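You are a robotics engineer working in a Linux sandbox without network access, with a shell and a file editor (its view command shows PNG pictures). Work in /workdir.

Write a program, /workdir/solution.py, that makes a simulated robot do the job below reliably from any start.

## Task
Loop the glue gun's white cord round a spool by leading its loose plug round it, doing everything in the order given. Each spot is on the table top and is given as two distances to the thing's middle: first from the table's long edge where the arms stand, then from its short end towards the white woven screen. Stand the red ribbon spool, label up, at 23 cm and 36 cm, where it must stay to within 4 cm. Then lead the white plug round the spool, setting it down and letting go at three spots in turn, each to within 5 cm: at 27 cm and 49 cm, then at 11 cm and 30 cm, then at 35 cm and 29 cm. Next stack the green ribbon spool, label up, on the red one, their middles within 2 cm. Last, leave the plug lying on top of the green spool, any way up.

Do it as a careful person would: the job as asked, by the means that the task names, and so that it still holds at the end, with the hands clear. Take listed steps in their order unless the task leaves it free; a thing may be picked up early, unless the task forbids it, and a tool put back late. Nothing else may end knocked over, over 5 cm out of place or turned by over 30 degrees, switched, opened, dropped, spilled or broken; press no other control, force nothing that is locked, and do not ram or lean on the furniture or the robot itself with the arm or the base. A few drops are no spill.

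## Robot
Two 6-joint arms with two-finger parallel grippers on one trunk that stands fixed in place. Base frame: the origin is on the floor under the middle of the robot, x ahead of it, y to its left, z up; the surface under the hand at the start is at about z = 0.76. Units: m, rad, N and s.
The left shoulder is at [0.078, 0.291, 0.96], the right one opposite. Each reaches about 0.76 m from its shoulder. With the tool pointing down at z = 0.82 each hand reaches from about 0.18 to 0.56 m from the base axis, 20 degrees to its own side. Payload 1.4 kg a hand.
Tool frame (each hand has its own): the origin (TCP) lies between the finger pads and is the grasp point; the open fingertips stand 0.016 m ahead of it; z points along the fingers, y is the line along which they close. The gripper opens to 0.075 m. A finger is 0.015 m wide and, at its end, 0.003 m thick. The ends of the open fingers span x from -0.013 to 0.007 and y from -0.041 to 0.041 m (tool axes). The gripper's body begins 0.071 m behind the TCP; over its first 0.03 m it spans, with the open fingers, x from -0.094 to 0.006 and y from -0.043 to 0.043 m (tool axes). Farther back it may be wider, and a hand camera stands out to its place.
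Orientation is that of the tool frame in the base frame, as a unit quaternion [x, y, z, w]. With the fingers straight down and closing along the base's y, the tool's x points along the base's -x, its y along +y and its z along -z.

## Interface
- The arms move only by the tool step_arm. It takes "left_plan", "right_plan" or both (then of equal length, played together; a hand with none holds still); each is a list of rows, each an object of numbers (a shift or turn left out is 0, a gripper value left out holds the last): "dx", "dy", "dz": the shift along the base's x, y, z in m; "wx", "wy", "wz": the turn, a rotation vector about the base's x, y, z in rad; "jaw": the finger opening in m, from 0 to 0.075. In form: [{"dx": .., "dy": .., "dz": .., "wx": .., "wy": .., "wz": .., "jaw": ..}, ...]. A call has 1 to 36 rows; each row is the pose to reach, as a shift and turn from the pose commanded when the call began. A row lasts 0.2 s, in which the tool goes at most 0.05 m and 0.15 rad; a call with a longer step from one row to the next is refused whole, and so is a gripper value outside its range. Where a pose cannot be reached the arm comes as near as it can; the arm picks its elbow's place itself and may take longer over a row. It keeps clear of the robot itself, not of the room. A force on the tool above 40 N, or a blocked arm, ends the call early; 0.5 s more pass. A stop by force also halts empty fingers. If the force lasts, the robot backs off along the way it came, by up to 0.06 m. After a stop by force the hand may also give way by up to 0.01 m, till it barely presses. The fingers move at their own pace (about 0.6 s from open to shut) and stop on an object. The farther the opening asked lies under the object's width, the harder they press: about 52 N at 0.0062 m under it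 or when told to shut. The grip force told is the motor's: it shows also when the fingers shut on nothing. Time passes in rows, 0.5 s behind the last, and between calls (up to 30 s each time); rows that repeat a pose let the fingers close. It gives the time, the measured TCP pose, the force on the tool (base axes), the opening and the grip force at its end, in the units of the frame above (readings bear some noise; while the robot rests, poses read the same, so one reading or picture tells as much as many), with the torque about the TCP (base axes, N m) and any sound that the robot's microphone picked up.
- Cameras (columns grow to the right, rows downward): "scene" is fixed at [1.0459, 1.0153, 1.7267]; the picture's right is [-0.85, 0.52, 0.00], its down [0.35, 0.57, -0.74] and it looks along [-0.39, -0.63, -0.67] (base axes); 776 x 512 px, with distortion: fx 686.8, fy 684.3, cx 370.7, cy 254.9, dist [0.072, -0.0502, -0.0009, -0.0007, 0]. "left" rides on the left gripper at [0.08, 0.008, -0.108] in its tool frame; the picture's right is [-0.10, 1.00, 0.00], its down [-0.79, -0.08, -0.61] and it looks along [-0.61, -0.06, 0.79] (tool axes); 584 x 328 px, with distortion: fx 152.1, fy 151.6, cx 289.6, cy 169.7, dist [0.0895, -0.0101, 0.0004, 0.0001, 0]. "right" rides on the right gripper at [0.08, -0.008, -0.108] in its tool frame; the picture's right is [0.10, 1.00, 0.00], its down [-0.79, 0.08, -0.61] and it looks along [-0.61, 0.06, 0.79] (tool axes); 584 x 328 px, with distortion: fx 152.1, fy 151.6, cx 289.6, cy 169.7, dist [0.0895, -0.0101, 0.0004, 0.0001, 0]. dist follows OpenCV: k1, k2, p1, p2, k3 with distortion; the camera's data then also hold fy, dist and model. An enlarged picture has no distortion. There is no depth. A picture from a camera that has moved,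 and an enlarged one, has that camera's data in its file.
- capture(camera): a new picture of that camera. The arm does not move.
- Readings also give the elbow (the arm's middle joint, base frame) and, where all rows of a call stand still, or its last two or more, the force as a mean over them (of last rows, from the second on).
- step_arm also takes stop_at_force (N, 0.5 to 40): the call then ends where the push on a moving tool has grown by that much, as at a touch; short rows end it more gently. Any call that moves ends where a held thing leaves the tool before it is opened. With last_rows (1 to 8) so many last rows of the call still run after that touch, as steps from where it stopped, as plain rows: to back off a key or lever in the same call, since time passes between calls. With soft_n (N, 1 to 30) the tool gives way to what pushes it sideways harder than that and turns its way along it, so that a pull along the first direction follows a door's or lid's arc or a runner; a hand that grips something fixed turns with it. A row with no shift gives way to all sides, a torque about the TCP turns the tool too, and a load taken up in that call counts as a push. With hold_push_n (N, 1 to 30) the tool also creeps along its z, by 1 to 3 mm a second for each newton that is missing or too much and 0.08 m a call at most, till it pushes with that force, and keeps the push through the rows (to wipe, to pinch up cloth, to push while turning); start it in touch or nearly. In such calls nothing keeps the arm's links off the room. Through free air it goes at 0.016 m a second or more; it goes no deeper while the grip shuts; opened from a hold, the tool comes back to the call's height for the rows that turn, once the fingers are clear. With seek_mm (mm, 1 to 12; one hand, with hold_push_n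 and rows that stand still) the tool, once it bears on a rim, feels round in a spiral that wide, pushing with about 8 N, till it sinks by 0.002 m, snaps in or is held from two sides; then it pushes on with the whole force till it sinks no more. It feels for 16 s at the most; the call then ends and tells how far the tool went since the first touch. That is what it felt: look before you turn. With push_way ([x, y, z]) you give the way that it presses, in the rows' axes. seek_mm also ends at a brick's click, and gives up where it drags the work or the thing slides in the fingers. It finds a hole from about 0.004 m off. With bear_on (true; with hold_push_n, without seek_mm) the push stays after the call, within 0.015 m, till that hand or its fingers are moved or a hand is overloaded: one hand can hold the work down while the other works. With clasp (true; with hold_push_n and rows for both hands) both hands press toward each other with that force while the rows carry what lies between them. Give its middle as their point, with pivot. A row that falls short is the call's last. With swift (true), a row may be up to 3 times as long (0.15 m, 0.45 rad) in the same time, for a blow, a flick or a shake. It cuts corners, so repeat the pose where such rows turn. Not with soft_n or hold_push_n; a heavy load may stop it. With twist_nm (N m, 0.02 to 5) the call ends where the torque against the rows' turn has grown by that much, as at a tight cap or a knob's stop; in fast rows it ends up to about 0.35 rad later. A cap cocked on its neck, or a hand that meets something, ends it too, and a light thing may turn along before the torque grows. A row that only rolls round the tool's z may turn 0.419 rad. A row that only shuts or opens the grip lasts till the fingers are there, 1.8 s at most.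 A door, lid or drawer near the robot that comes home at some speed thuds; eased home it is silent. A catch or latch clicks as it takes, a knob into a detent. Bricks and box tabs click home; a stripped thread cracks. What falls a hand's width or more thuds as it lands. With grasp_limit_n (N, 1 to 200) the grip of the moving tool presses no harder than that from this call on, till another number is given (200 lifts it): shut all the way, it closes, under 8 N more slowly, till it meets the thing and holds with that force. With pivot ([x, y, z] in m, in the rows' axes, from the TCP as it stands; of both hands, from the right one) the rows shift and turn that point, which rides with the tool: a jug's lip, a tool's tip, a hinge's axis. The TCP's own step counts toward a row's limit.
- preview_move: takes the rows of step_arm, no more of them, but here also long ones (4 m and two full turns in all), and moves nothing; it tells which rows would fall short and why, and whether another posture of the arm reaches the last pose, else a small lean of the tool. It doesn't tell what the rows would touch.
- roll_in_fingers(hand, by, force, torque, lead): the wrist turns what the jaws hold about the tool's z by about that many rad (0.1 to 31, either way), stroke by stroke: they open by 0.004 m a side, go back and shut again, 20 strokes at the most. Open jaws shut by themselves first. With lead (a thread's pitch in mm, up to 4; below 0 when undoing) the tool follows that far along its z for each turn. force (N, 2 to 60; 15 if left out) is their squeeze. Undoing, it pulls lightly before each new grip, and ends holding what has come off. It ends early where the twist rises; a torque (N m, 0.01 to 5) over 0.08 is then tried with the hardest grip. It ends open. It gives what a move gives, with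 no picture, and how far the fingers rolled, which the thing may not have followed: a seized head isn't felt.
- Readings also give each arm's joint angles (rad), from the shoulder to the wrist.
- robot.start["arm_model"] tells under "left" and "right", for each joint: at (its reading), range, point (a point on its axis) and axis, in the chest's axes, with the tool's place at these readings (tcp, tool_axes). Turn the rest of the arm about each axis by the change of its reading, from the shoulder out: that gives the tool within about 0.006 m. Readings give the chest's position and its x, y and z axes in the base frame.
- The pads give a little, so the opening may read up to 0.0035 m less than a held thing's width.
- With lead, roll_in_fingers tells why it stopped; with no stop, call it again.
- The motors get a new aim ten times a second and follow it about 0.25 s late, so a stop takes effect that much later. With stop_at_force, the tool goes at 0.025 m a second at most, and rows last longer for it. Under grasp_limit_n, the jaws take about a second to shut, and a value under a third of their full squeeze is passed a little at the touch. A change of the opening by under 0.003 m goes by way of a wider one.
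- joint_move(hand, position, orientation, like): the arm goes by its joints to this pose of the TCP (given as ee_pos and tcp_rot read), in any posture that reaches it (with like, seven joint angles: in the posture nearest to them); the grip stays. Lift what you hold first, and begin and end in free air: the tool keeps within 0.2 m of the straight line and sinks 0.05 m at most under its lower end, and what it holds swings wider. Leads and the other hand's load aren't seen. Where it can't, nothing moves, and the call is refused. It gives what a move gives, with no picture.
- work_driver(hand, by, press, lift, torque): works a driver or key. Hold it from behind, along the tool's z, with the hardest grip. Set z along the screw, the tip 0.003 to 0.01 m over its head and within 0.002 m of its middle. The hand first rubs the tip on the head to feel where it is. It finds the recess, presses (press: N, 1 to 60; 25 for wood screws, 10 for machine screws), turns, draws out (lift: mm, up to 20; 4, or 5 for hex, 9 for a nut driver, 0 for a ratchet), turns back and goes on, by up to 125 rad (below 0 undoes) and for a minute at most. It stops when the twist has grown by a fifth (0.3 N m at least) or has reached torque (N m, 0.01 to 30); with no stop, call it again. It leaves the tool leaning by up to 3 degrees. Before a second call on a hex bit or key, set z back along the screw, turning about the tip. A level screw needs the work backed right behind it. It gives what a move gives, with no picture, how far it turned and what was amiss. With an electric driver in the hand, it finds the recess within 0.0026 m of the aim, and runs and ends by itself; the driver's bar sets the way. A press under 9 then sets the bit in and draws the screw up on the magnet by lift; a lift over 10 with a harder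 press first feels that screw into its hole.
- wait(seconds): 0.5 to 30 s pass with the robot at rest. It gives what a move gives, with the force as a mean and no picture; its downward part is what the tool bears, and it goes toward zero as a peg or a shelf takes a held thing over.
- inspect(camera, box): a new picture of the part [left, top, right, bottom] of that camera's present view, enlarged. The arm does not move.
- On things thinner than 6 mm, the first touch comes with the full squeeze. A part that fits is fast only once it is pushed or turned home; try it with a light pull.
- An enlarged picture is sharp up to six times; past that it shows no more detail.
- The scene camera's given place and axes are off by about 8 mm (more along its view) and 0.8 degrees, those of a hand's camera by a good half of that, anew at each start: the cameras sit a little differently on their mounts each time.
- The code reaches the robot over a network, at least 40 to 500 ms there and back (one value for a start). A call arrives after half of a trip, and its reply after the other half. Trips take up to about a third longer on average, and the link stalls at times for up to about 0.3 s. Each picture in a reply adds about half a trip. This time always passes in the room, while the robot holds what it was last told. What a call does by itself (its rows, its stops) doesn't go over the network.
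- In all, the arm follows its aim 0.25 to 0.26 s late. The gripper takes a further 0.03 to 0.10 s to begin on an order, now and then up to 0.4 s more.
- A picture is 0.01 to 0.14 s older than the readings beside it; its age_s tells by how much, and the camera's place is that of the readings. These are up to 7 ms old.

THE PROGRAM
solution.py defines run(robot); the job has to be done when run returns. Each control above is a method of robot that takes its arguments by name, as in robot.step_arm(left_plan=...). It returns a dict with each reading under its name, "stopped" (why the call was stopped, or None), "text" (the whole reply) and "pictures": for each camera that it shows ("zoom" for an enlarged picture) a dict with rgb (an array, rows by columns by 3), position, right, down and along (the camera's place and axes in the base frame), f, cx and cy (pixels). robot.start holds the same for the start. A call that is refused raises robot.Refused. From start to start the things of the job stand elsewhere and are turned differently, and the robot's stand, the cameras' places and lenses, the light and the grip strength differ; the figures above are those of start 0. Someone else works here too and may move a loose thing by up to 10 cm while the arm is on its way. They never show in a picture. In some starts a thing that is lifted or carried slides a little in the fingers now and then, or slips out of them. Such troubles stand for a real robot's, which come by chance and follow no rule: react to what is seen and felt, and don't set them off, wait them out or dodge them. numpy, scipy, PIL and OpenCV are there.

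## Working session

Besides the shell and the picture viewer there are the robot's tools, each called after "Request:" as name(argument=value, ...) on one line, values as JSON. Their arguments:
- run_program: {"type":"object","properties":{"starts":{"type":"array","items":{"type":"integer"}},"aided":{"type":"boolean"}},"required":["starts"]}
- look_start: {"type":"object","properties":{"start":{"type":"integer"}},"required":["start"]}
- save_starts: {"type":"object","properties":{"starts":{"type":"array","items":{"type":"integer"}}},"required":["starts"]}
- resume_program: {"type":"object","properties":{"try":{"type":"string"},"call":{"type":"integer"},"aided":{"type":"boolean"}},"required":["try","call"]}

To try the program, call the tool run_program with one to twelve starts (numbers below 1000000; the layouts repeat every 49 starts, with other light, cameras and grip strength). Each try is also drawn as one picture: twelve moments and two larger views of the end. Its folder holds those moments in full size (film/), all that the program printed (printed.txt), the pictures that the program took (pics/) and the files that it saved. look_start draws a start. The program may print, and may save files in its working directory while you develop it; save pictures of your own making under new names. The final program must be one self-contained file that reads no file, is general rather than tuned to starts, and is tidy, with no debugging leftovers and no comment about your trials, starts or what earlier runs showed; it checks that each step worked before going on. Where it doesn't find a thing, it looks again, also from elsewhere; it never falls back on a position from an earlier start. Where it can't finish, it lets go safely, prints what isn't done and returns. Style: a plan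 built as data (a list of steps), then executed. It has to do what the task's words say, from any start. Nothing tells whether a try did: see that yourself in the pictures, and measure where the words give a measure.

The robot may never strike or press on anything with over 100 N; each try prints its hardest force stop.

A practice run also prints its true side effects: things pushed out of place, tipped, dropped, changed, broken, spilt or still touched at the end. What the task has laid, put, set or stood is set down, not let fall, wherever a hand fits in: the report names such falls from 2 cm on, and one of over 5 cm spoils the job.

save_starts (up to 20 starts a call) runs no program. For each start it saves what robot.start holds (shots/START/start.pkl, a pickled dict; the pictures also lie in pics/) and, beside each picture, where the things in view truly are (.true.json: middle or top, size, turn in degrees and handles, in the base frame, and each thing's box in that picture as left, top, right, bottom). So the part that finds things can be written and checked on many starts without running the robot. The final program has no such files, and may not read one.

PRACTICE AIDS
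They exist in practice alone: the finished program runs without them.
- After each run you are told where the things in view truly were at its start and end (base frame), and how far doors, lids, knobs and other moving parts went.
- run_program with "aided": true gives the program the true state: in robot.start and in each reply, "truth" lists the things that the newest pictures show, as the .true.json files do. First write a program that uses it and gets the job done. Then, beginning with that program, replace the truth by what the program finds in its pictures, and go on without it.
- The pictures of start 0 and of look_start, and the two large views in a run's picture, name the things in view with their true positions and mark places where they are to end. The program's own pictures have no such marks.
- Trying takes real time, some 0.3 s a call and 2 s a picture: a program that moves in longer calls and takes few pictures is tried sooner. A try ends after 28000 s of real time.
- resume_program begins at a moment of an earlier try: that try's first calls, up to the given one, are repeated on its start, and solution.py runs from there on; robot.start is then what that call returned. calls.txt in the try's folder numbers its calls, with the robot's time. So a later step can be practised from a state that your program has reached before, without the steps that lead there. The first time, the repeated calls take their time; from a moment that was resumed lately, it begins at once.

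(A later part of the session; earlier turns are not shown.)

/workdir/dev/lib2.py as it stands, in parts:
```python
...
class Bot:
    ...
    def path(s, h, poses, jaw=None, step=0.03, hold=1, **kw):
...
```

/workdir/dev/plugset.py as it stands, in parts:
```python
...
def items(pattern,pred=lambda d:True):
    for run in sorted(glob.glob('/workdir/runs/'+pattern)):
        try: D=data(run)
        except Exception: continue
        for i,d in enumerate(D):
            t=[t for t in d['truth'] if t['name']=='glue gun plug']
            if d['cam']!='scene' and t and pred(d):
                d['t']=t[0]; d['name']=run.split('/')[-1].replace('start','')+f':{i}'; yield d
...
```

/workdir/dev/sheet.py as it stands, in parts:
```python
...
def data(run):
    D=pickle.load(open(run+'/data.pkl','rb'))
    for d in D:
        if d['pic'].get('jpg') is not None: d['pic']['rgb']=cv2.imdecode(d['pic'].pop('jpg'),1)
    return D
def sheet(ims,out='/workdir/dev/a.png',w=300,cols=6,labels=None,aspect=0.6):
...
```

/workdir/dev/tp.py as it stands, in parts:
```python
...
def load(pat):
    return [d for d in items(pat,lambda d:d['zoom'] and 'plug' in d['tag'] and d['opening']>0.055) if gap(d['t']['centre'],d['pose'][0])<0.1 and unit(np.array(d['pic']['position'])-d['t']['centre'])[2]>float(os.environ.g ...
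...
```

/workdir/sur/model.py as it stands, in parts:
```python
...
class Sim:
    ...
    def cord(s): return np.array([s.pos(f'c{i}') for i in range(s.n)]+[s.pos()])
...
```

```bash
cd /workdir; for r in 041_start800017 041_start800066; do echo == $r; sed -n '/STEP lay/,$p' runs/$r/log.txt | cut -c1-150 | head -75; done; grep -E "^(s1|s2|s3|stacked|red) " runs/041_*/log.txt
```

```text
== 041_start800017
STEP lay the plug on the green spool call 332
  plan left 0.5887 [-23. -17.  -6.  -0.]
  plan right 3.8291 [-57. -11.  23.  -0.]
   spool green l [-0.5  1.8  7.4] 1.34 err [0.  0.  0.6] i 74 call 335
   TRACK 0.50 [12.7  7.8  2.8] 4/-21/-51 el46 | [11.5  6.5  1.9] 33.0 54 i 75 call 338
  down -0.0005 -0.0189 r 0.5227 [11.9  3.3  3.9  1.7  3.2  2.7  0.4  0.2  0.3]
   TRACK 0.32 [12.4  7.8  2.6] 11/-19/-47 el30 | [11.5  6.5  1.9] 33.0 54 i 76 call 350
  opening 0.0496 [-0.0049  0.0021 -0.0019] level 0.0055
   INHAND grip [ 0.1 -1.1  0.8] 34.0 54 0.0496 i 77
   WAY 0 l [12.1  7.3 19.3] off [-0.  -0.1  0.2] 1 0.0496
   WAY 1 l [12.8  7.2 18.9] off [ 0.1  0.  -0. ] 1 0.0496
   WAY 2 l [-7.8  5.2 21.5] off [-0.2  0.1  0.4] 1 0.0496
   WAY 3 l [-1.8  2.  12.8] off [ 0.4 -0.   0.1] 0 0.0496
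   WAY 4 l [-1.5  1.8 12.2] off [ 0.1  0.2 -0.4] 1 0.0496
   INHAND over [ 0.2 -0.9  0.7] 63.0 46 0.0496 i 78
  down -0.0061 -0.0115 r 0.4124 [10.8  4.4  4.3  4.2  3.1  4.2  0.6  0.5]
   HELD [-1.3  1.7  9.5] 0.049
end.h plug [-0.9  0.8  8.8] 63.0 46 [-0.9  1.8  1.7] [-0.4  1.7  5.1] call 372 t 597.2
   spool green l [-0.1  1.8  7.1] 0.83 err [0.3 0.1 0.3] i 80 call 378
   spool green l [-0.9  2.3  8.2] 0.97 err [-0.5  0.6  1.4] i 81 call 381
   FOOT [ 0.  -0.3  0. ] [-0.8  1.8  3.4] [-0.4  1.7  6.8] i 82
   FIND 0.32 [4.3 0.4 2.7] -22/-0/-18 el60 | [1.  1.8 8.4] 68.0 49 i 83 call 385
   FIND 0.49 [1.7 2.9 9.2] 54/-44/-19 el59 | [1.  1.8 8.4] 68.0 49 i 83 call 385
     heights 34.0 19.0 -1.0 miss 0.0112 [0.2707 0.2186]
     heights -37.0 -18.0 -24.0 miss 0.0112 [0.5564 0.2659]
   PLUG none i 84
   PLUG 0.19 [1.3 2.4 9. ] 54/-44/-17 el72 | [1.  1.8 8.4] 68.0 49 i 84 call 388
   spool green l [-0.5  1.2  6.9] 0.80 err [-0.1 -0.5  0.1] i 85 call 389
  on top? [0.0182 0.0123 0.0208] 0.8203 True 0.3645
end plug [1.  1.8 8.4] 68.0 49 [-0.8  1.8  1.7] [-0.4  1.7  5.1] call 394 t 645.0
RESULT done
== 041_start800066
STEP lay the plug on the green spool call 345
  plan left 0.9036 [-11.  -6. -11.  -0.]
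  plan right 3.851 [-63. -17.  17.  26.]
   spool green l [-0.1  2.1  7.1] 1.24 err [0.2 0.3 0.3] i 77 call 348
   TRACK 0.58 [12.9  7.6  2.5] 13/-16/-54 el55 | [11.8  6.   1.9] 42.0 57 i 78 call 351
  down -0.0023 -0.0184 r 0.523 [14.4  7.1  3.4  4.8  3.9  2.3  2.   0.5 -0.2]
   TRACK 0.47 [12.1  7.8  2.6] 13/-23/-53 el45 | [11.8  6.   1.9] 42.0 57 i 79 call 364
  opening 0.0473 [-0.0081  0.0015 -0.0015] level 0.0025
   INHAND grip [-0.1 -1.   1. ] 42.0 56 0.0473 i 80
   WAY 0 l [ 8.5  8.1 18.6] off [ 3.5 -1.1  0.6] 4 0.0471
   WAY 1 l [ 8.9  8.3 17.5] off [ 4.2 -1.2  1.2] 3 0.0471
   WAY 2 l [-7.2  5.4 21.4] off [-0.3  0.2  0.3] 1 0.0471
   WAY 3 l [-1.3  2.4 12.8] off [ 0.3 -0.1 -0.2] 0 0.046
   WAY 4 l [-0.9  2.1 12.3] off [-0.1  0.1 -0.6] 1 0.046
   INHAND over [-0.3 -0.8  0.9] 58.0 43 0.046 i 81
  down -0.0029 -0.0134 r 0.4148 [9.5 5.8 4.2 3.7 3.8 0.5 0.2]
   HELD [-0.9  2.1  9.7] 0.046
end.h plug [-0.   1.7  8.9] 58.0 43 [-0.8  1.9  1.7] [-0.3  1.7  5.1] call 383 t 591.4
   spool green l [0.1 1.7 6.9] 1.02 err [0.4 0.  0.1] i 83 call 389
   spool green l [-0.6  2.1  7.9] 1.12 err [-0.3  0.4  1.1] i 84 call 392
   FOOT [-0.1 -0.2  0. ] [-0.8  1.9  3.4] [-0.3  1.7  6.8] i 85
   FIND -0.02 [ 1.9 -1.3  3.8] 108/-3/-22 el58 | [2.  3.3 8.7] 75.0 90 i 86 call 396
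   FIND 0.24 [3.1 4.3 8.2] -1/-82/-78 el62 | [2.  3.3 8.7] 75.0 90 i 86 call 396
     heights -56.0 -81.0 -86.0 miss 0.0088 [0.2675 0.3112]
   PLUG none i 87
   spool green l [-0.3  1.3  6.9] 0.99 err [ 0.  -0.4  0.1] i 88 call 400
  on top? [-0.0053  0.0078  0.0276] 0.8309 False 0.027
   FIND -0.04 [ 1.6 -1.2  1.6] 101/17/-39 el60 | [2.  3.3 8.7] 75.0 90 i 91 call 405
   FIND 0.28 [3.  4.5 8.5] -6/-83/-83 el61 | [2.  3.3 8.7] 75.0 90 i 91 call 405
     heights -42.0 -58.0 -71.0 miss 0.0092 [0.2908 0.304 ]
   PLUG none i 92
   FIND 0.30 [3.8 2.2 4. ] -47/-85/-125 el60 | [2.  3.3 8.7] 75.0 90 i 93 call 411
   FIND 0.18 [2.6 4.6 8.5] -11/-81/-87 el60 | [2.  3.3 8.7] 75.0 90 i 93 call 411
     heights 29.0 -2.0 -1.0 miss 0.0058 [0.2986 0.4798]
   PLUG 0.25 [3.4 2.8 4.1] -115/-81/172 el71 | [2.  3.3 8.7] 75.0 90 i 94 call 414
   PLUG none i 94
  plan left 2.3426 [-23. -17.  -6.   9.]
  plan right 2.4626 [ 40. -17.  -6.  -0.]
   spool green l [-0.2  2.2  7.4] 0.83 err [0.1 0.5 0.6] i 95 call 417
   TRACK 0.23 [-0.2  2.5  5.3] 7/-73/-59 el41 | [2.  3.3 8.7] 75.0 90 i 96 call 420
  down 0.0155 -0.014 r 0.4233 [16.7  7.2  0.5  0.7]
   TRACK 0.20 [1.9 3.4 8.3] -110/-85/173 el18 | [3.1 2.6 8.5] 78.0 91 i 97 call 427
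  opening 0.0686 [ 0.0019 -0.0006 -0.0005] level 0.024
   spool green l [0.9 0.6 7. ] 1.10 err [ 0.3 -0.1  0.2] i 98 call 435
   spool green l [0.1 1.1 8.1] 1.22 err [-0.5  0.4  1.3] i 99 call 438
   FOOT [ 1.1 -0.8  0. ] [-0.7  1.5  3.4] [0.6 0.7 6.8] i 100
   FIND -0.03 [ 2.1 -1.4  2.3] -64/-1/28 el59 | [3.7 2.3 8.5] 82.0 90 i 101 call 442
   FIND 0.11 [4.5 4.1 8.6] 161/9/71 el59 | [3.7 2.3 8.5] 82.0 90 i 101 call 442
   spool green l [1.4 1.3 7.2] 1.03 err [0.8 0.6 0.4] i 102 call 443
  on top? [-0.0035  0.0097  0.0067] 0.7969 False 0.0506
   FIND 0.14 [6.  0.8 3.9] -76/-80/-159 el57 | [3.7 2.3 8.5] 82.0 90 i 105 call 447
   FIND 0.21 [4.6 4.  8.2] 161/8/71 el59 | [3.7 2.3 8.5] 82.0 90 i 105 call 447
   PLUG none i 106
   PLUG none i 106
   FIND 0.15 [5.9 0.1 1.3] -102/-6/73 el57 | [3.7 2.3 8.5] 82.0 90 i 107 call 453
   FIND 0.18 [4.  4.7 9.2] 162/4/72 el57 | [3.7 2.3 8.5] 82.0 90 i 107 call 453
   PLUG none i 108
   PLUG none i 108
   FIND 0.38 [4.2 1.5 4.5] -58/-73/-143 el78 | [3.7 2.3 8.5] 82.0 90 i 109 call 459
   FIND 0.24 [4.1 1.5 4.7] -48/-71/-134 el78 | [3.7 2.3 8.5] 82.0 90 i 109 call 459
     heights 35.0 4.0 14.0 miss 0.0055 [0.379  0.2751]
   PLUG 0.13 [4.7 1.9 4.1] -68/-76/-151 el70 | [3.7 2.3 8.5] 82.0 90 i 110 call 462
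   PLUG none i 110
     heights 30.0 4.0 18.0 miss 0.0129 [0.379  0.1517]
     heights -37.0 -66.0 -25.0 miss 0.0128 [0.2427 0.2805]
   PLUG none i 111
   PLUG none i 111
   FIND 0.40 [3.9 1.7 4.5] -53/-68/-140 el79 | [3.7 2.3 8.5] 82.0 90 i 112 call 468
   FIND 0.16 [3.5 2.6 7.5] -6/-18/-90 el80 | [3.7 2.3 8.5] 82.0 90 i 112 call 468
     heights 39.0 5.0 1.0 miss 0.0031 [0.4044 0.2374]
   PLUG none i 113
   PLUG none i 113
     heights 33.0 4.0 45.0 miss 0.0118 [0.4044 0.1601]
   PLUG none i 114
   PLUG none i 114
runs/041_start800017/log.txt:red plug [ 24.5 -11.6   2. ] 49.0 0 [-0.9  1.9  1.7] [ 0.7 26.8  1.7] call 123 t 199.6
runs/041_start800017/log.txt:s1 plug [  2.8 -11.4   2.1] 57.0 39 [-0.9  1.9  1.7] [ 0.7 26.8  1.7] call 196 t 327.6
runs/041_start800017/log.txt:s2 plug [-13.2   7.4   2.1] 45.0 31 [-0.9  1.9  1.7] [ 0.7 26.8  1.7] call 240 t 397.6
runs/041_start800017/log.txt:s3 plug [11.5  6.5  1.9] 33.0 54 [-0.9  1.9  1.7] [ 0.7 26.8  1.7] call 296 t 491.1
runs/041_start800017/log.txt:stacked plug [11.5  6.5  1.9] 33.0 54 [-0.9  1.9  1.7] [-0.5  1.8  5.1] call 332 t 546.7
runs/041_start800066/log.txt:red plug [ 24.5 -11.6   2. ] 49.0 0 [-0.8  1.9  1.7] [ 0.7 26.8  1.7] call 124 t 187.6
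runs/041_start800066/log.txt:s1 plug [  2.  -11.9   2.1] 69.0 38 [-0.8  1.9  1.7] [ 0.7 26.8  1.7] call 216 t 334.8
runs/041_start800066/log.txt:s2 plug [-14.    6.7   2.1] 46.0 31 [-0.8  1.9  1.7] [ 0.7 26.8  1.7] call 257 t 400.6
runs/041_start800066/log.txt:s3 plug [11.8  6.   1.9] 42.0 57 [-0.8  1.9  1.7] [ 0.7 26.8  1.7] call 312 t 493.1
runs/041_start800066/log.txt:stacked plug [11.8  6.   1.9] 42.0 57 [-0.8  1.9  1.7] [-0.3  1.8  5.1] call 345 t 543.5
```

```bash
cd /workdir; cat > dev/lay5.py <<'E'
import sys,re,glob,numpy as np
np.set_printoptions(precision=1,suppress=True,sign=' ',floatmode='fixed')
V=lambda s:np.array(s.split(),float)
R=[]
pat=sys.argv[1:] or ['02[5-9]*','03*','04*']
for r in sorted(sum([glob.glob('/workdir/runs/'+p) for p in pat],[])):
    try: T=re.sub(r'[ ]+',' ',open(r+'/log.txt').read()).replace('[ ','[').replace(' ]',']')
    except Exception: continue
    if 'STEP lay' not in T or '| [' not in T: continue
    pre,L=T.split('STEP lay')
    start=V(re.search(r'PLUG \S+ \[.*?\| \[(.*?)\]',pre)[1])
    for k,h in enumerate(re.finditer(r'end\.h plug \[(.*?)\] (\S+) (\S+) (.*) call',L)):
        head=L[:h.start()]; S=[V(x) for x in re.findall(r'\[(.*?)\]',h[4])]
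        if not S: continue
        g=max(S,key=lambda s:s[2]); P=V(h[1])
        if P[2]<6: continue
        nxt=re.search(r'FIND.*?\| \[(.*?)\] (\S+) (\S+)',L[h.end():])
        if not nxt: continue
        Q=V(nxt[1]); pull=(start-g)[:2]/np.linalg.norm((start-g)[:2]); yaw=np.radians(float(h[2])); cord=np.array([np.cos(yaw),np.sin(yaw)])
        F=np.array([cord,[-cord[1],cord[0]]])
        fit=re.findall(r'PLUG \S+ \[.*?\] (\S+)/(\S+)/(\S+) ',pre+head)[-1]
        after=[(float(m[1]),m[3]) for m in list(re.finditer(r'(?:FIND|PLUG) (\S+) \[(.*?)\] (\S+) .*?\| \[(.*?)\]',L[h.end():]))[:4] if np.linalg.norm(V(m[2])-V(m[4]))<2.5]
        tcp=V(re.findall(r'HELD \[(.*?)\]',head)[-1]); op=re.findall(r'opening (\S+)',head)[-1]
        ih=re.findall(r'INHAND (\w+) \[(.*?)\] (\S+) (\S+)',head)[-2:]
        n=int(r.split('start')[1])
        R.append(dict(lay=n%49,n=r.split('/')[-1].replace('start','')+'#%d'%k,k=k,held=F@(P-g)[:2],rest=F@(Q-g)[:2],z=Q[2],t0=float(h[3]),t1=float(nxt[3]),pull=F@pull,yaw=float(h[2]),dyaw=(float(nxt[2])-float(h[2])+180)%360-180,
          tcp=F@(tcp-g)[:2],pitch=float(fit[1]),roll=float(fit[2]),after=max(after)[1].split('/')[1:] if after else ['?','?'],op=float(op),ih=ih,hz=P[2]))
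if __name__=='__main__':
  for x in sorted(R,key=lambda x:(x['lay'],x['n'])):
    if x['k']==0 and np.linalg.norm(x['held'])<5:
        print('%2d'%x['lay'],x['n'][:-2].ljust(10),'y%4d'%x['yaw'],'p/r %3d/%4d t%3d'%(x['pitch'],x['roll'],x['t0']),'op%2.0f'%(1e3*x['op']),'held',x['held'],'-> %3s/%4s t%3d dy%4d'%(*x['after'],x['t1'],x['dyaw']),'rest',x['rest'],x['z'],'!'*int(np.linalg.norm(x['rest'])/1.15-1))
E
python3 dev/lay5.py | sed 's/\[ /[/g'
```

```text
 0 026_49     y-149 p/r  -4/   9 t  5 op30 held [0.4 -0.3] -> -38/  -2 t 43 dy  12 rest [1.1 -0.5] 8.3 
 0 038_102900 y-127 p/r  -4/   2 t  6 op30 held [-0.7 -0.2] -> -37/   3 t 43 dy  16 rest [0.6 -0.1] 8.4 
 0 038_600005 y-126 p/r  -6/   7 t  8 op29 held [-1.6 -0.2] -> -34/   3 t 34 dy  16 rest [-0.7 -0.2] 8.5 
 1 029_1      y 123 p/r   2/  -1 t  4 op29 held [-0.1  0.1] -> -44/  35 t 50 dy -15 rest [0.1 -0.7] 8.6 
 1 038_600006 y 122 p/r   4/   0 t  5 op29 held [-0.2  0.2] -> -43/  35 t 50 dy -15 rest [0.6 -0.6] 8.6 
 2 025_51     y  42 p/r -21/ -18 t 27 op29 held [-1.4  0.5] -> -38/   1 t 34 dy   5 rest [-0.7  0.4] 8.5 
 2 033_5000   y  57 p/r -28/ -13 t 26 op32 held [-3.0  0.6] ->  -1/   2 t  8 dy   4 rest [-3.6  0.3] 7.2 !!
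 2 038_600007 y  49 p/r -22/ -15 t 27 op32 held [-3.5  0.5] ->   5/  -2 t  8 dy  10 rest [-3.5 -0.0] 7.2 !!
 2 039_5000   y  52 p/r -31/ -11 t 31 op32 held [-2.1  0.3] ->   1/  -8 t 28 dy   4 rest [-1.9  0.2] 8.6 
 2 039_600007 y  43 p/r -32/  -7 t 35 op30 held [-1.4  0.3] -> -39/   6 t 35 dy  10 rest [-1.0 -0.3] 8.6 
 3 032_297    y -33 p/r   5/   3 t  6 op29 held [-1.7 -0.1] -> -26/   4 t 38 dy  21 rest [0.1 -0.1] 8.5 
 3 034_297    y -34 p/r   1/  14 t  2 op29 held [-0.9  0.1] -> -24/   1 t 35 dy  18 rest [1.4  0.7] 8.5 
 3 039_700017 y -40 p/r   2/   4 t  3 op30 held [-1.3  0.2] -> -32/  -4 t 40 dy  20 rest [0.3  0.3] 8.4 
 4 035_110254 y -46 p/r   2/  17 t  4 op29 held [-1.6  0.3] -> -26/  11 t 38 dy  16 rest [0.2  0.6] 8.5 
 5 029_5      y-179 p/r   5/   0 t  2 op30 held [0.5 -0.2] ->  20/  -2 t 27 dy   6 rest [-0.2 -0.2] 8.6 
 6 032_300    y  72 p/r   1/ -68 t 89 op40 held [0.3  0.5] -> -23/ -82 t 90 dy  18 rest [0.7 -0.5] 8.9 
 6 034_300    y  70 p/r  -3/ -70 t 89 op40 held [0.3  0.3] -> -23/ -85 t 90 dy  20 rest [1.6 -0.7] 8.9 
 7 029_7      y  46 p/r -15/ -11 t 17 op30 held [-0.8  0.2] -> -48/   2 t 44 dy   7 rest [0.8 -0.4] 8.3 
 8 032_302    y  41 p/r  -6/ -15 t 11 op30 held [-1.1  0.7] -> -42/  13 t 44 dy   7 rest [0.6 -0.2] 8.3 
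10 026_59     y 174 p/r   6/ -70 t 91 op40 held [-0.3 -0.2] -> -24/ -86 t 90 dy -73 rest [-1.0  0.1] 8.8 
10 029_59     y  54 p/r -14/ -68 t 86 op41 held [-0.5  1.5] -> -27/ -88 t 90 dy  31 rest [-0.0  0.7] 8.9 
10 034_45678  y  79 p/r  -9/ -72 t 89 op40 held [0.4  1.3] -> -39/ -82 t 90 dy  17 rest [0.8 -0.8] 9.0 
10 039_700024 y -10 p/r   6/ -73 t 89 op40 held [-0.6 -0.1] -> -24/ -85 t 90 dy 111 rest [1.1 -0.2] 8.8 
11 033_78901  y  52 p/r  -3/   8 t 13 op29 held [-0.6  0.6] -> -48/   6 t 50 dy  11 rest [1.3 -0.5] 8.2 
11 034_78901  y  52 p/r  -5/   4 t 11 op29 held [-0.4  0.8] -> -46/   9 t 47 dy   9 rest [1.0 -0.1] 8.3 
12 026_61     y  50 p/r  -9/  -6 t 21 op29 held [-1.9  0.7] -> -36/   3 t 32 dy   3 rest [-1.2  0.4] 8.6 
12 035_122512 y  21 p/r  -7/  11 t 18 op30 held [-2.2 -0.1] ->  -7/  -7 t 17 dy  66 rest [1.5 -7.9] 2.0 !!!!!
12 038_122512 y  48 p/r  -6/  -5 t 20 op29 held [-2.0  0.6] -> -34/   9 t 31 dy   6 rest [-1.4  0.2] 8.7 
14 025_63     y -42 p/r  -3/   3 t  7 op30 held [-1.0  0.5] -> -31/   1 t 40 dy   2 rest [0.2  0.4] 8.4 
14 035_147014 y -44 p/r -27/   4 t 35 op29 held [-2.8  0.1] -> -14/   1 t 26 dy   0 rest [-3.2 -0.0] 7.8 !
14 038_147014 y -43 p/r  -6/   3 t  9 op30 held [-1.6  0.4] -> -31/  -0 t 37 dy   6 rest [-0.4  0.6] 8.5 
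16 026_65     y-125 p/r -20/  17 t 27 op30 held [-1.2 -0.4] ->  21/   7 t 59 dy   3 rest [1.2  0.1] 8.3 
16 029_65     y-128 p/r -24/  14 t 26 op30 held [-0.4 -0.3] -> -31/ -19 t 46 dy   7 rest [0.1 -0.0] 8.6 
17 025_66     y -14 p/r   1/ -88 t 86 op23 held [1.0 -0.8] ->  -3/ -80 t 90 dy 101 rest [1.1 -0.8] 8.3 
17 029_115    y 172 p/r  -2/ -87 t 94 op38 held [1.9  0.2] ->  -5/ -82 t 90 dy -85 rest [1.6  0.2] 8.5 
17 029_66     y -93 p/r  -1/ -88 t 90 op41 held [0.1 -0.7] ->  -7/ -86 t 90 dy-177 rest [0.2 -0.6] 8.4 
17 033_997    y -87 p/r   7/ -87 t 90 op40 held [-0.0 -0.7] ->  -3/ -86 t 90 dy 175 rest [0.1 -0.6] 8.4 
17 039_700031 y-120 p/r  -2/ -66 t 91 op39 held [0.6 -0.6] ->  -3/ -81 t 90 dy-154 rest [0.5 -0.4] 8.4 
18 038_196018 y-146 p/r -10/   8 t  9 op30 held [-0.1  0.1] -> -45/   3 t 50 dy  11 rest [1.1  0.4] 8.2 
20 032_314    y -46 p/r  -8/  -2 t  4 op29 held [-1.0 -0.3] -> -39/  -3 t 39 dy  10 rest [0.1 -0.2] 8.4 
22 033_34567  y-169 p/r   7/  10 t 15 op29 held [-0.0 -0.6] -> -36/ -16 t 41 dy  10 rest [-0.5 -0.8] 8.6 
22 034_34567  y-165 p/r  11/   6 t  3 op29 held [0.1 -0.8] -> -38/ -16 t 44 dy  17 rest [0.3 -0.7] 8.5 
23 025_72     y -33 p/r   2/  15 t  9 op30 held [0.5 -0.0] -> -18/  -2 t 25 dy  15 rest [1.9  0.3] 8.7 
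23 026_72     y -33 p/r   9/  12 t 10 op30 held [0.5  0.3] -> -20/   3 t 24 dy  11 rest [2.4  0.7] 8.7 !
23 029_72     y -29 p/r  -2/   9 t  3 op30 held [-1.1  0.3] -> -24/   2 t 25 dy   7 rest [0.0  0.4] 8.7 
23 034_72     y -32 p/r  12/  13 t  9 op30 held [-0.9  0.4] -> -22/   3 t 24 dy  10 rest [0.8  0.5] 8.7 
24 039_700038 y  10 p/r  15/  -8 t  8 op29 held [-1.1  0.5] -> -47/  -5 t 49 dy  25 rest [2.2  0.1] 8.3 
25 025_74     y-163 p/r -21/ -28 t 45 op37 held [-1.5 -0.3] -> -23/ -77 t 84 dy  42 rest [-1.3  0.1] 8.8 
25 033_67890  y-157 p/r -27/ -36 t 38 op36 held [-1.7 -0.0] -> -17/ -76 t 78 dy  35 rest [-1.8  0.0] 8.8 
27 025_76     y-141 p/r -17/  -1 t 20 op29 held [-3.4 -0.6] ->   ?/   ? t  0 dy  28 rest [-3.4 -1.2] 6.9 !!
27 026_76     y-147 p/r -18/   0 t 21 op29 held [-3.3 -0.6] ->   8/  -8 t  0 dy  28 rest [-3.5 -1.3] 6.9 !!
27 029_76     y-160 p/r -16/   0 t 25 op30 held [-1.0 -0.7] -> -28/ -34 t 46 dy  19 rest [-0.6 -1.2] 8.7 
28 033_89012  y-119 p/r -15/   0 t 13 op29 held [-0.6 -0.9] -> -33/  -5 t 40 dy  15 rest [0.3 -0.9] 8.4 
29 032_323    y-100 p/r -31/  47 t 54 op37 held [-0.1 -0.3] -> -46/  11 t 45 dy  28 rest [0.8 -0.3] 8.4 
30 025_79     y  59 p/r -26/  -9 t 22 op30 held [-1.8  0.5] -> -37/   5 t 31 dy   2 rest [-1.4  0.3] 8.6 
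30 035_245030 y  65 p/r  -7/  -7 t 22 op30 held [-1.6  0.5] -> -37/  13 t 34 dy   0 rest [-1.2 -0.0] 8.7 
31 032_325    y -20 p/r   0/  -1 t  1 op29 held [-1.5 -0.6] -> -21/  -1 t 29 dy   8 rest [-0.5 -0.7] 8.6 
31 039_700045 y-108 p/r   0/ -73 t 89 op38 held [0.7 -1.1] ->  -1/ -87 t 90 dy 146 rest [1.1 -0.9] 8.3 
33 026_82     y 111 p/r   1/   0 t  8 op29 held [-1.4  0.2] -> -45/  30 t 50 dy -22 rest [-0.2 -1.2] 8.6 
33 029_82     y 125 p/r  -2/   0 t  4 op29 held [-0.1 -0.0] -> -43/  31 t 46 dy -17 rest [0.1  0.3] 8.6 
34 032_328    y  99 p/r   4/  -4 t  3 op30 held [-0.2  0.0] -> -43/   9 t 42 dy  -9 rest [0.1  0.1] 8.5 
34 033_23456  y 100 p/r   8/  -5 t  3 op30 held [0.4  0.1] -> -47/  13 t 49 dy -11 rest [1.0  0.4] 8.3 
35 025_84     y -21 p/r  12/  15 t 11 op29 held [-1.7 -0.0] -> -15/   1 t 25 dy   8 rest [-0.4  0.1] 8.7 
35 033_7777   y -21 p/r -13/   7 t 47 op29 held [0.7 -0.2] -> -41/   0 t 50 dy   3 rest [1.1 -0.2] 8.2 
35 034_7777   y -13 p/r   0/  18 t  4 op30 held [-1.1  0.2] -> -16/   2 t 25 dy   0 rest [-0.0  0.2] 8.7 
36 032_330    y  50 p/r -16/ 156 t 34 op34 held [-1.3  0.5] ->   ?/   ? t  8 dy  32 rest [-1.1 -7.4] 2.0 !!!!!
37 035_294037 y-142 p/r  -7/ -64 t 89 op40 held [-0.3 -0.5] ->  41/  21 t 59 dy -53 rest [-2.9  1.6] 8.0 !
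37 038_294037 y 157 p/r  10/   0 t 11 op29 held [-0.1 -0.5] ->  31/  -3 t 41 dy   8 rest [-1.3 -0.5] 8.5 
38 032_332    y 171 p/r  11/  17 t  2 op30 held [-0.2  0.3] ->  29/   6 t 30 dy   9 rest [-1.1  0.2] 8.6 
38 039_700003 y 170 p/r  13/  13 t  3 op30 held [0.0  0.4] ->  28/   1 t 30 dy   8 rest [-0.9  0.3] 8.6 
39 035_343039 y-118 p/r  -2/  -8 t  2 op30 held [-0.5 -0.8] -> -38/  -2 t 40 dy  14 rest [0.4 -0.7] 8.4 
39 039_700053 y-117 p/r   3/  -7 t  2 op29 held [-0.7 -0.7] -> -28/  -5 t 35 dy  10 rest [-0.6 -0.8] 8.5 
40 032_334    y  45 p/r -28/ -37 t 34 op34 held [-1.6 -0.1] -> -41/  -0 t 32 dy   0 rest [-1.3 -0.3] 8.6 
41 025_90     y  45 p/r -22/ -53 t 57 op46 held [0.6 -0.3] -> -53/   0 t 49 dy   4 rest [1.0 -1.7] 8.3 
41 035_392041 y  34 p/r -23/ -43 t 56 op35 held [-1.4 -0.3] -> -44/ -37 t 47 dy   8 rest [-0.6 -0.7] 8.7 
42 032_336    y-115 p/r -32/  12 t 35 op29 held [-0.5 -1.0] -> -36/ -23 t 48 dy  12 rest [-0.4 -0.8] 8.6 
43 035_441043 y  28 p/r -21/ -41 t 23 op30 held [-0.9 -0.1] -> -43/  -4 t 45 dy  19 rest [0.7 -0.5] 8.4 
43 041_800017 y  63 p/r -19/ -50 t 46 op50 held [-1.0  0.0] -> -44/ -19 t 49 dy   5 rest [0.7 -1.2] 8.4 
43 041_800066 y  58 p/r -16/ -53 t 43 op47 held [0.2 -0.3] -> -83/ -83 t 90 dy  17 rest [2.6 -1.1] 8.7 !
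44 032_338    y-160 p/r  13/  10 t  8 op30 held [0.0 -0.2] -> -34/ -10 t 44 dy -12 rest [0.8 -0.5] 8.5 
45 033_1025   y  33 p/r -19/ -19 t 29 op34 held [-1.2  0.3] -> -54/   2 t 50 dy  20 rest [1.7 -0.9] 8.2 
45 034_1025   y  36 p/r -18/ -34 t 28 op34 held [-1.6  0.5] -> -45/  -2 t 42 dy   9 rest [0.3 -0.1] 8.4 
45 038_600001 y  39 p/r -17/ -21 t 29 op34 held [-1.5  0.6] -> -44/  -2 t 40 dy   5 rest [0.1  0.1] 8.5 
45 039_700010 y  36 p/r -16/ -24 t 26 op34 held [-0.9  0.4] -> -47/  -4 t 50 dy   9 rest [1.7 -0.2] 8.2 
46 026_95     y -94 p/r   7/  -6 t  4 op30 held [-1.6 -0.6] -> -32/  -2 t 32 dy  12 rest [-1.0 -0.5] 8.6 
46 034_12345  y -94 p/r   7/  -6 t  2 op30 held [-1.4 -0.5] -> -30/  -4 t 34 dy  12 rest [-0.8 -0.4] 8.5 
46 038_600002 y-122 p/r   5/  -7 t  3 op30 held [0.2 -1.3] -> -33/  -2 t 34 dy  34 rest [0.6 -1.1] 8.5 
46 039_600002 y -95 p/r   4/  -5 t 22 op29 held [-1.5 -0.8] -> -25/  -5 t 29 dy   5 rest [-1.5 -0.8] 8.6 
47 033_1027   y-138 p/r -24/  50 t 88 op23 held [-2.1 -1.7] -> -26/   7 t 30 dy  73 rest [-1.5 -1.6] 8.6 
47 034_1027   y-112 p/r -23/  54 t 85 op22 held [-3.0 -1.1] -> -14/   1 t 12 dy  45 rest [-3.7 -1.5] 7.3 !!
47 035_539047 y -81 p/r -25/  49 t 51 op37 held [-1.5  0.6] -> -38/  10 t 44 dy  15 rest [-0.0  1.2] 8.4 
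47 038_600003 y-102 p/r -24/  54 t 60 op47 held [-1.3  0.0] -> -36/   5 t 40 dy  30 rest [-0.5  0.9] 8.4 
47 039_700061 y -89 p/r -25/  44 t 43 op36 held [-1.7  0.5] -> -31/   5 t 35 dy  22 rest [-0.8  0.3] 8.5 
48 026_97     y -53 p/r  -6/   2 t 11 op30 held [0.1 -0.2] -> -39/   0 t 44 dy   6 rest [1.2 -0.0] 8.3 
48 035_490048 y -54 p/r  -3/   2 t  5 op29 held [-1.2 -0.1] -> -34/  -0 t 40 dy   5 rest [0.2 -0.0] 8.4 
48 038_600004 y -54 p/r   3/   2 t  6 op30 held [-1.1 -0.0] -> -35/   1 t 39 dy   7 rest [-0.1  0.1] 8.4 
```

```bash
cd /workdir; cat dev/sheet.py; ls dev | tr '\n' ' '; grep -l INHAND runs/*/log.txt | wc -l; grep -n "note_inhand" -B3 -A3 src/e_job.py; cat dev/rec.py; cat final.py
```

```text
import sys,pickle,cv2,numpy as np
def data(run):
    D=pickle.load(open(run+'/data.pkl','rb'))
    for d in D:
        if d['pic'].get('jpg') is not None: d['pic']['rgb']=cv2.imdecode(d['pic'].pop('jpg'),1)
    return D
def sheet(ims,out='/workdir/dev/a.png',w=300,cols=6,labels=None,aspect=0.6):
    o=[]
    for i,im in enumerate(ims):
        if im.ndim==2: im=np.dstack([im]*3)
        im=np.clip(im,0,255).astype(np.uint8)
        h=int(w*aspect); s=min(w/im.shape[1],h/im.shape[0])
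        im=cv2.resize(np.ascontiguousarray(im[:,:,::-1]),(int(im.shape[1]*s),int(im.shape[0]*s)),interpolation=cv2.INTER_AREA)
        im=np.pad(im,((0,h-im.shape[0]),(0,w-im.shape[1]),(0,0)))
        cv2.putText(im,str(labels[i] if labels else i),(3,14),0,0.45,(255,0,255),1); o.append(im)
    while len(o)%cols: o.append(o[0]*0)
    cv2.imwrite(out,np.vstack([np.hstack(o[i:i+cols]) for i in range(0,len(o),cols)]))
if __name__=='__main__':
    D=data(sys.argv[1])
    idx=[i for i,d in enumerate(D) if len(sys.argv)<3 or eval(sys.argv[2])]
    w=int(sys.argv[3]) if len(sys.argv)>3 else 300
    sheet([D[i]['pic']['rgb'] for i in idx],w=w,cols=1800//w,labels=[f"{i} c{D[i]['n']} {D[i]['cam']} {D[i]['tag']}" for i in idx])
a.png b.png bench.pkl bias.py br2.py brief.py c_plug_old.py cal.py cal2.py cam.py cand.pkl cand.py cord.py ed.py el0.py el1.py el2.py elbase.pkl elset.pkl exp1.py exp2.py exp3.py exp4.py exp5.py exp6.py exp7.py far.py far2.py fd.py feat.pkl feat.py fits.py fp.py fs.py gr.py gz.py ih.py kin.py lay.py lay2.py lay3.py lay4.py lay5.py learn.py lib0.py lib1.py lib2.py loop1.py m0.png m1.png m2.png m2.py m3.png mean.py mk.py mont.py off.py off2.py old18.py pb.py pb2.py ph.py pk.py plugset.py probe.py ps.py push.py reach.py rec.py ref.pkl resume.py s0_left.png s0_right.png s0_scene.png s1.py sb.py sb2.py sb3.py sb4.py sc.py sh1.py sh2.py sh3.pkl sh3.py sh4.py sheet.py spres.pkl spset.pkl spset.py stages.py t.py tb.py top.py tp.py tp2.py tp3.py tp4.py tp5.py truthplug.py ts.py tv.py whole.py x.py x2.py zb.py 103
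490-        shut = hand.set_jaw(0.0, PLUG_FORCE)
491-        note("  opening", hand.opening(), hand.pose()[0] - hover(0.0), "level", level - TABLE_Z)
492-        if shut and PLUG_WIDTHS[0] < hand.opening() < PLUG_WIDTHS[1]:
493:            note_inhand(self, hand, "grip")
494-            return True
495-        self.failed_grasps.append((hand, rot))
496-        self.let_go(hand)
--
529-        else:
530-            self.failed_grasps = []
531-            hand.settle(*pose, (0.004, 0.004, 0.01), 2)
532:            note_inhand(self, hand, "over")
533-            hand.touch_down(pose[0][2] - 0.018, 0.01)
534-            self.plug = self.plug._replace(centre=at_height(hand.pose()[0], places[-1][2] + 0.025))
535-        note_held(self, hand)

# ---- development recorder
import pickle as _pickle, traceback as _tb
_LOG=open('log.txt','w'); _DATA=[]; _TRUTH={}
np.set_printoptions(precision=4,suppress=True,linewidth=200)
def note(*a):
    print(*[round(x,4) if isinstance(x,float) else x for x in a],file=_LOG); _LOG.flush()
class _Rec:
    def __init__(s,r): s._r=r; s.start=r.start; s.Refused=r.Refused; s.last=r.start; s.tag=''; s.n=0
    def __getattr__(s,name):
        f=getattr(s._r,name)
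        def call(**kw):
            r=f(**kw); s.n+=1
            if 'time_s' in r: s.last=r
            if r.get('stopped'): note('   STOP',name,r['stopped'])
            extra=[l for l in r['text'].split('\n') if 'sound' in l or 'short' in l or 'heard' in l]
            if extra: note('   TEXT',extra[0][:10],extra[0][-95:])
            for t in r.get('truth') or []:
                if t['name']=='glue gun plug': _TRUTH['plug']=t
            for k,p in r.get('pictures',{}).items():
                cam=kw.get('camera',k); q=dict(p); q['rgb']=None
                q['jpg']=cv2.imencode('.png',p['rgb'])[1]
                _DATA.append(dict(n=s.n,cam=cam,zoom=k=='zoom',tag=_tb.extract_stack()[-4].name+'/'+_tb.extract_stack()[-3].name,pic=q,t=s.last['time_s'],
                    truth=[t for t in r.get('truth') or [] if t['name'] in('glue gun plug','ribbon spool','craft table far end')],
                    pose=None if cam=='scene' else (np.array(s.last[cam+'_ee_pos']),Rotation.from_quat(s.last[cam+'_tcp_rot']).as_matrix()),
                    opening=None if cam=='scene' else s.last[cam+'_opening']))
            return r
        return call
"""Builds the tidy solution.py from src/."""
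import re, ast
parts = []
for f in ("a_head", "b_view", "c_plug", "d_arm", "e_job"):
    text = open(f"/workdir/src/{f}.py").read()
    lines = [l for l in text.split("\n") if not re.match(r"\s*note\w*\(", l) and not l.rstrip().endswith("# DEV")]
    parts.append("\n".join(lines).strip("\n"))
out = "\n\n\n".join(parts) + "\n"
ast.parse(out)
assert "note" not in out and "DEV" not in out
open("/workdir/solution.py", "w").write(out)
print(len(out.split("\n")), "lines; longest", max(map(len, out.split("\n"))))
```

```bash
cd /workdir; cat dev/ih.py; cat dev/lib2.py | head -5; cat > dev/ihset.py <<'E'
import sys,glob,pickle; sys.path.insert(0,'/workdir/dev')
from sheet import *
S=[]
for r in sorted(glob.glob('/workdir/runs/0[34]*')):
    try: D=pickle.load(open(r+'/data.pkl','rb'))
    except Exception: continue
    for i,d in enumerate(D):
        if str(d['tag']).startswith('inhand') and d.get('step')=='end':
            d['run']=r.split('/')[-1].replace('start',''); d['i']=i
            d['prev']=[{k:v for k,v in e.items() if k!='pic'} for e in D[i-2:i+2]]
            S.append(d)
pickle.dump(S,open('/workdir/dev/ihset.pkl','wb')); print(len(S))
O=[d for d in S if d['tag']=='inhand over'][-30:]
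sheet([cv2.imdecode(d['pic']['jpg'],1) for d in O],w=280,cols=5,labels=[d['run'] for d in O],aspect=0.57)
E
python3 dev/ihset.py
```

```text
"""in-hand fits"""
from tp import *
def fit(d):
    v=View(d['pic'],d['shift']); pos,rot=d['pose']; pos=pos-d['bias']; v.hide(pos+hand_solids(d['opening'])@rot.T)
    b=Plug(*d['belief']); p=track_plug(v,b._replace(centre=pos+rot@[-0.003,0,0.003]),0.02,b.centre[2]-plug_extent(b.rot,-UP))
    return v,p,pos,rot,b
if __name__=='__main__':
  ims=[];L=[]
  for r in sum([sorted(glob.glob('/workdir/runs/'+a.replace('_','_start'))) for a in sys.argv[1:]],[]):
    for i,d in enumerate(data(r)):
        if d['tag']!='inhand grip': continue
        v,p,pos,rot,b=fit(d); t=[t for t in d['truth'] if 'plug' in t['name']]
        o=(p.centre-pos)@rot*100
        print(r[-10:],i,d['step'],'lean %.0f'%np.degrees(np.arccos(-rot[2,2])),'score %.2f'%p.score,'tool',o.round(1),'world',((p.centre-pos)*100).round(1),'belief',((b.centre-pos)@rot*100).round(1),'ang %.0f'%np.degrees(angle_between(p.rot,b.rot)),'op %.3f'%d['opening'])
        ims.append(draw(v,p.centre,p.rot)); L.append(f'{r[-2:]}:{i} {o[0]:.1f} {o[2]:.1f} s{p.score:.2f}')
  sheet(ims,w=190,cols=10,aspect=1,labels=L)
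def tool_rot(bearing, pitch, yaw, roll):
    """Tool orientation from the arm's bearing and its three wrist angles (all zero: down, camera to the robot)."""
    angles = np.stack(np.broadcast_arrays(bearing, -pitch, yaw), -1)
    lean = Rot.from_euler('ZYX', angles.reshape(-1, 3)).as_matrix().reshape(angles.shape + (3,))
    spin = Rot.from_rotvec(np.reshape(roll, (-1, 1)) * UP).as_matrix().reshape(np.shape(roll) + (3, 3))
183
```

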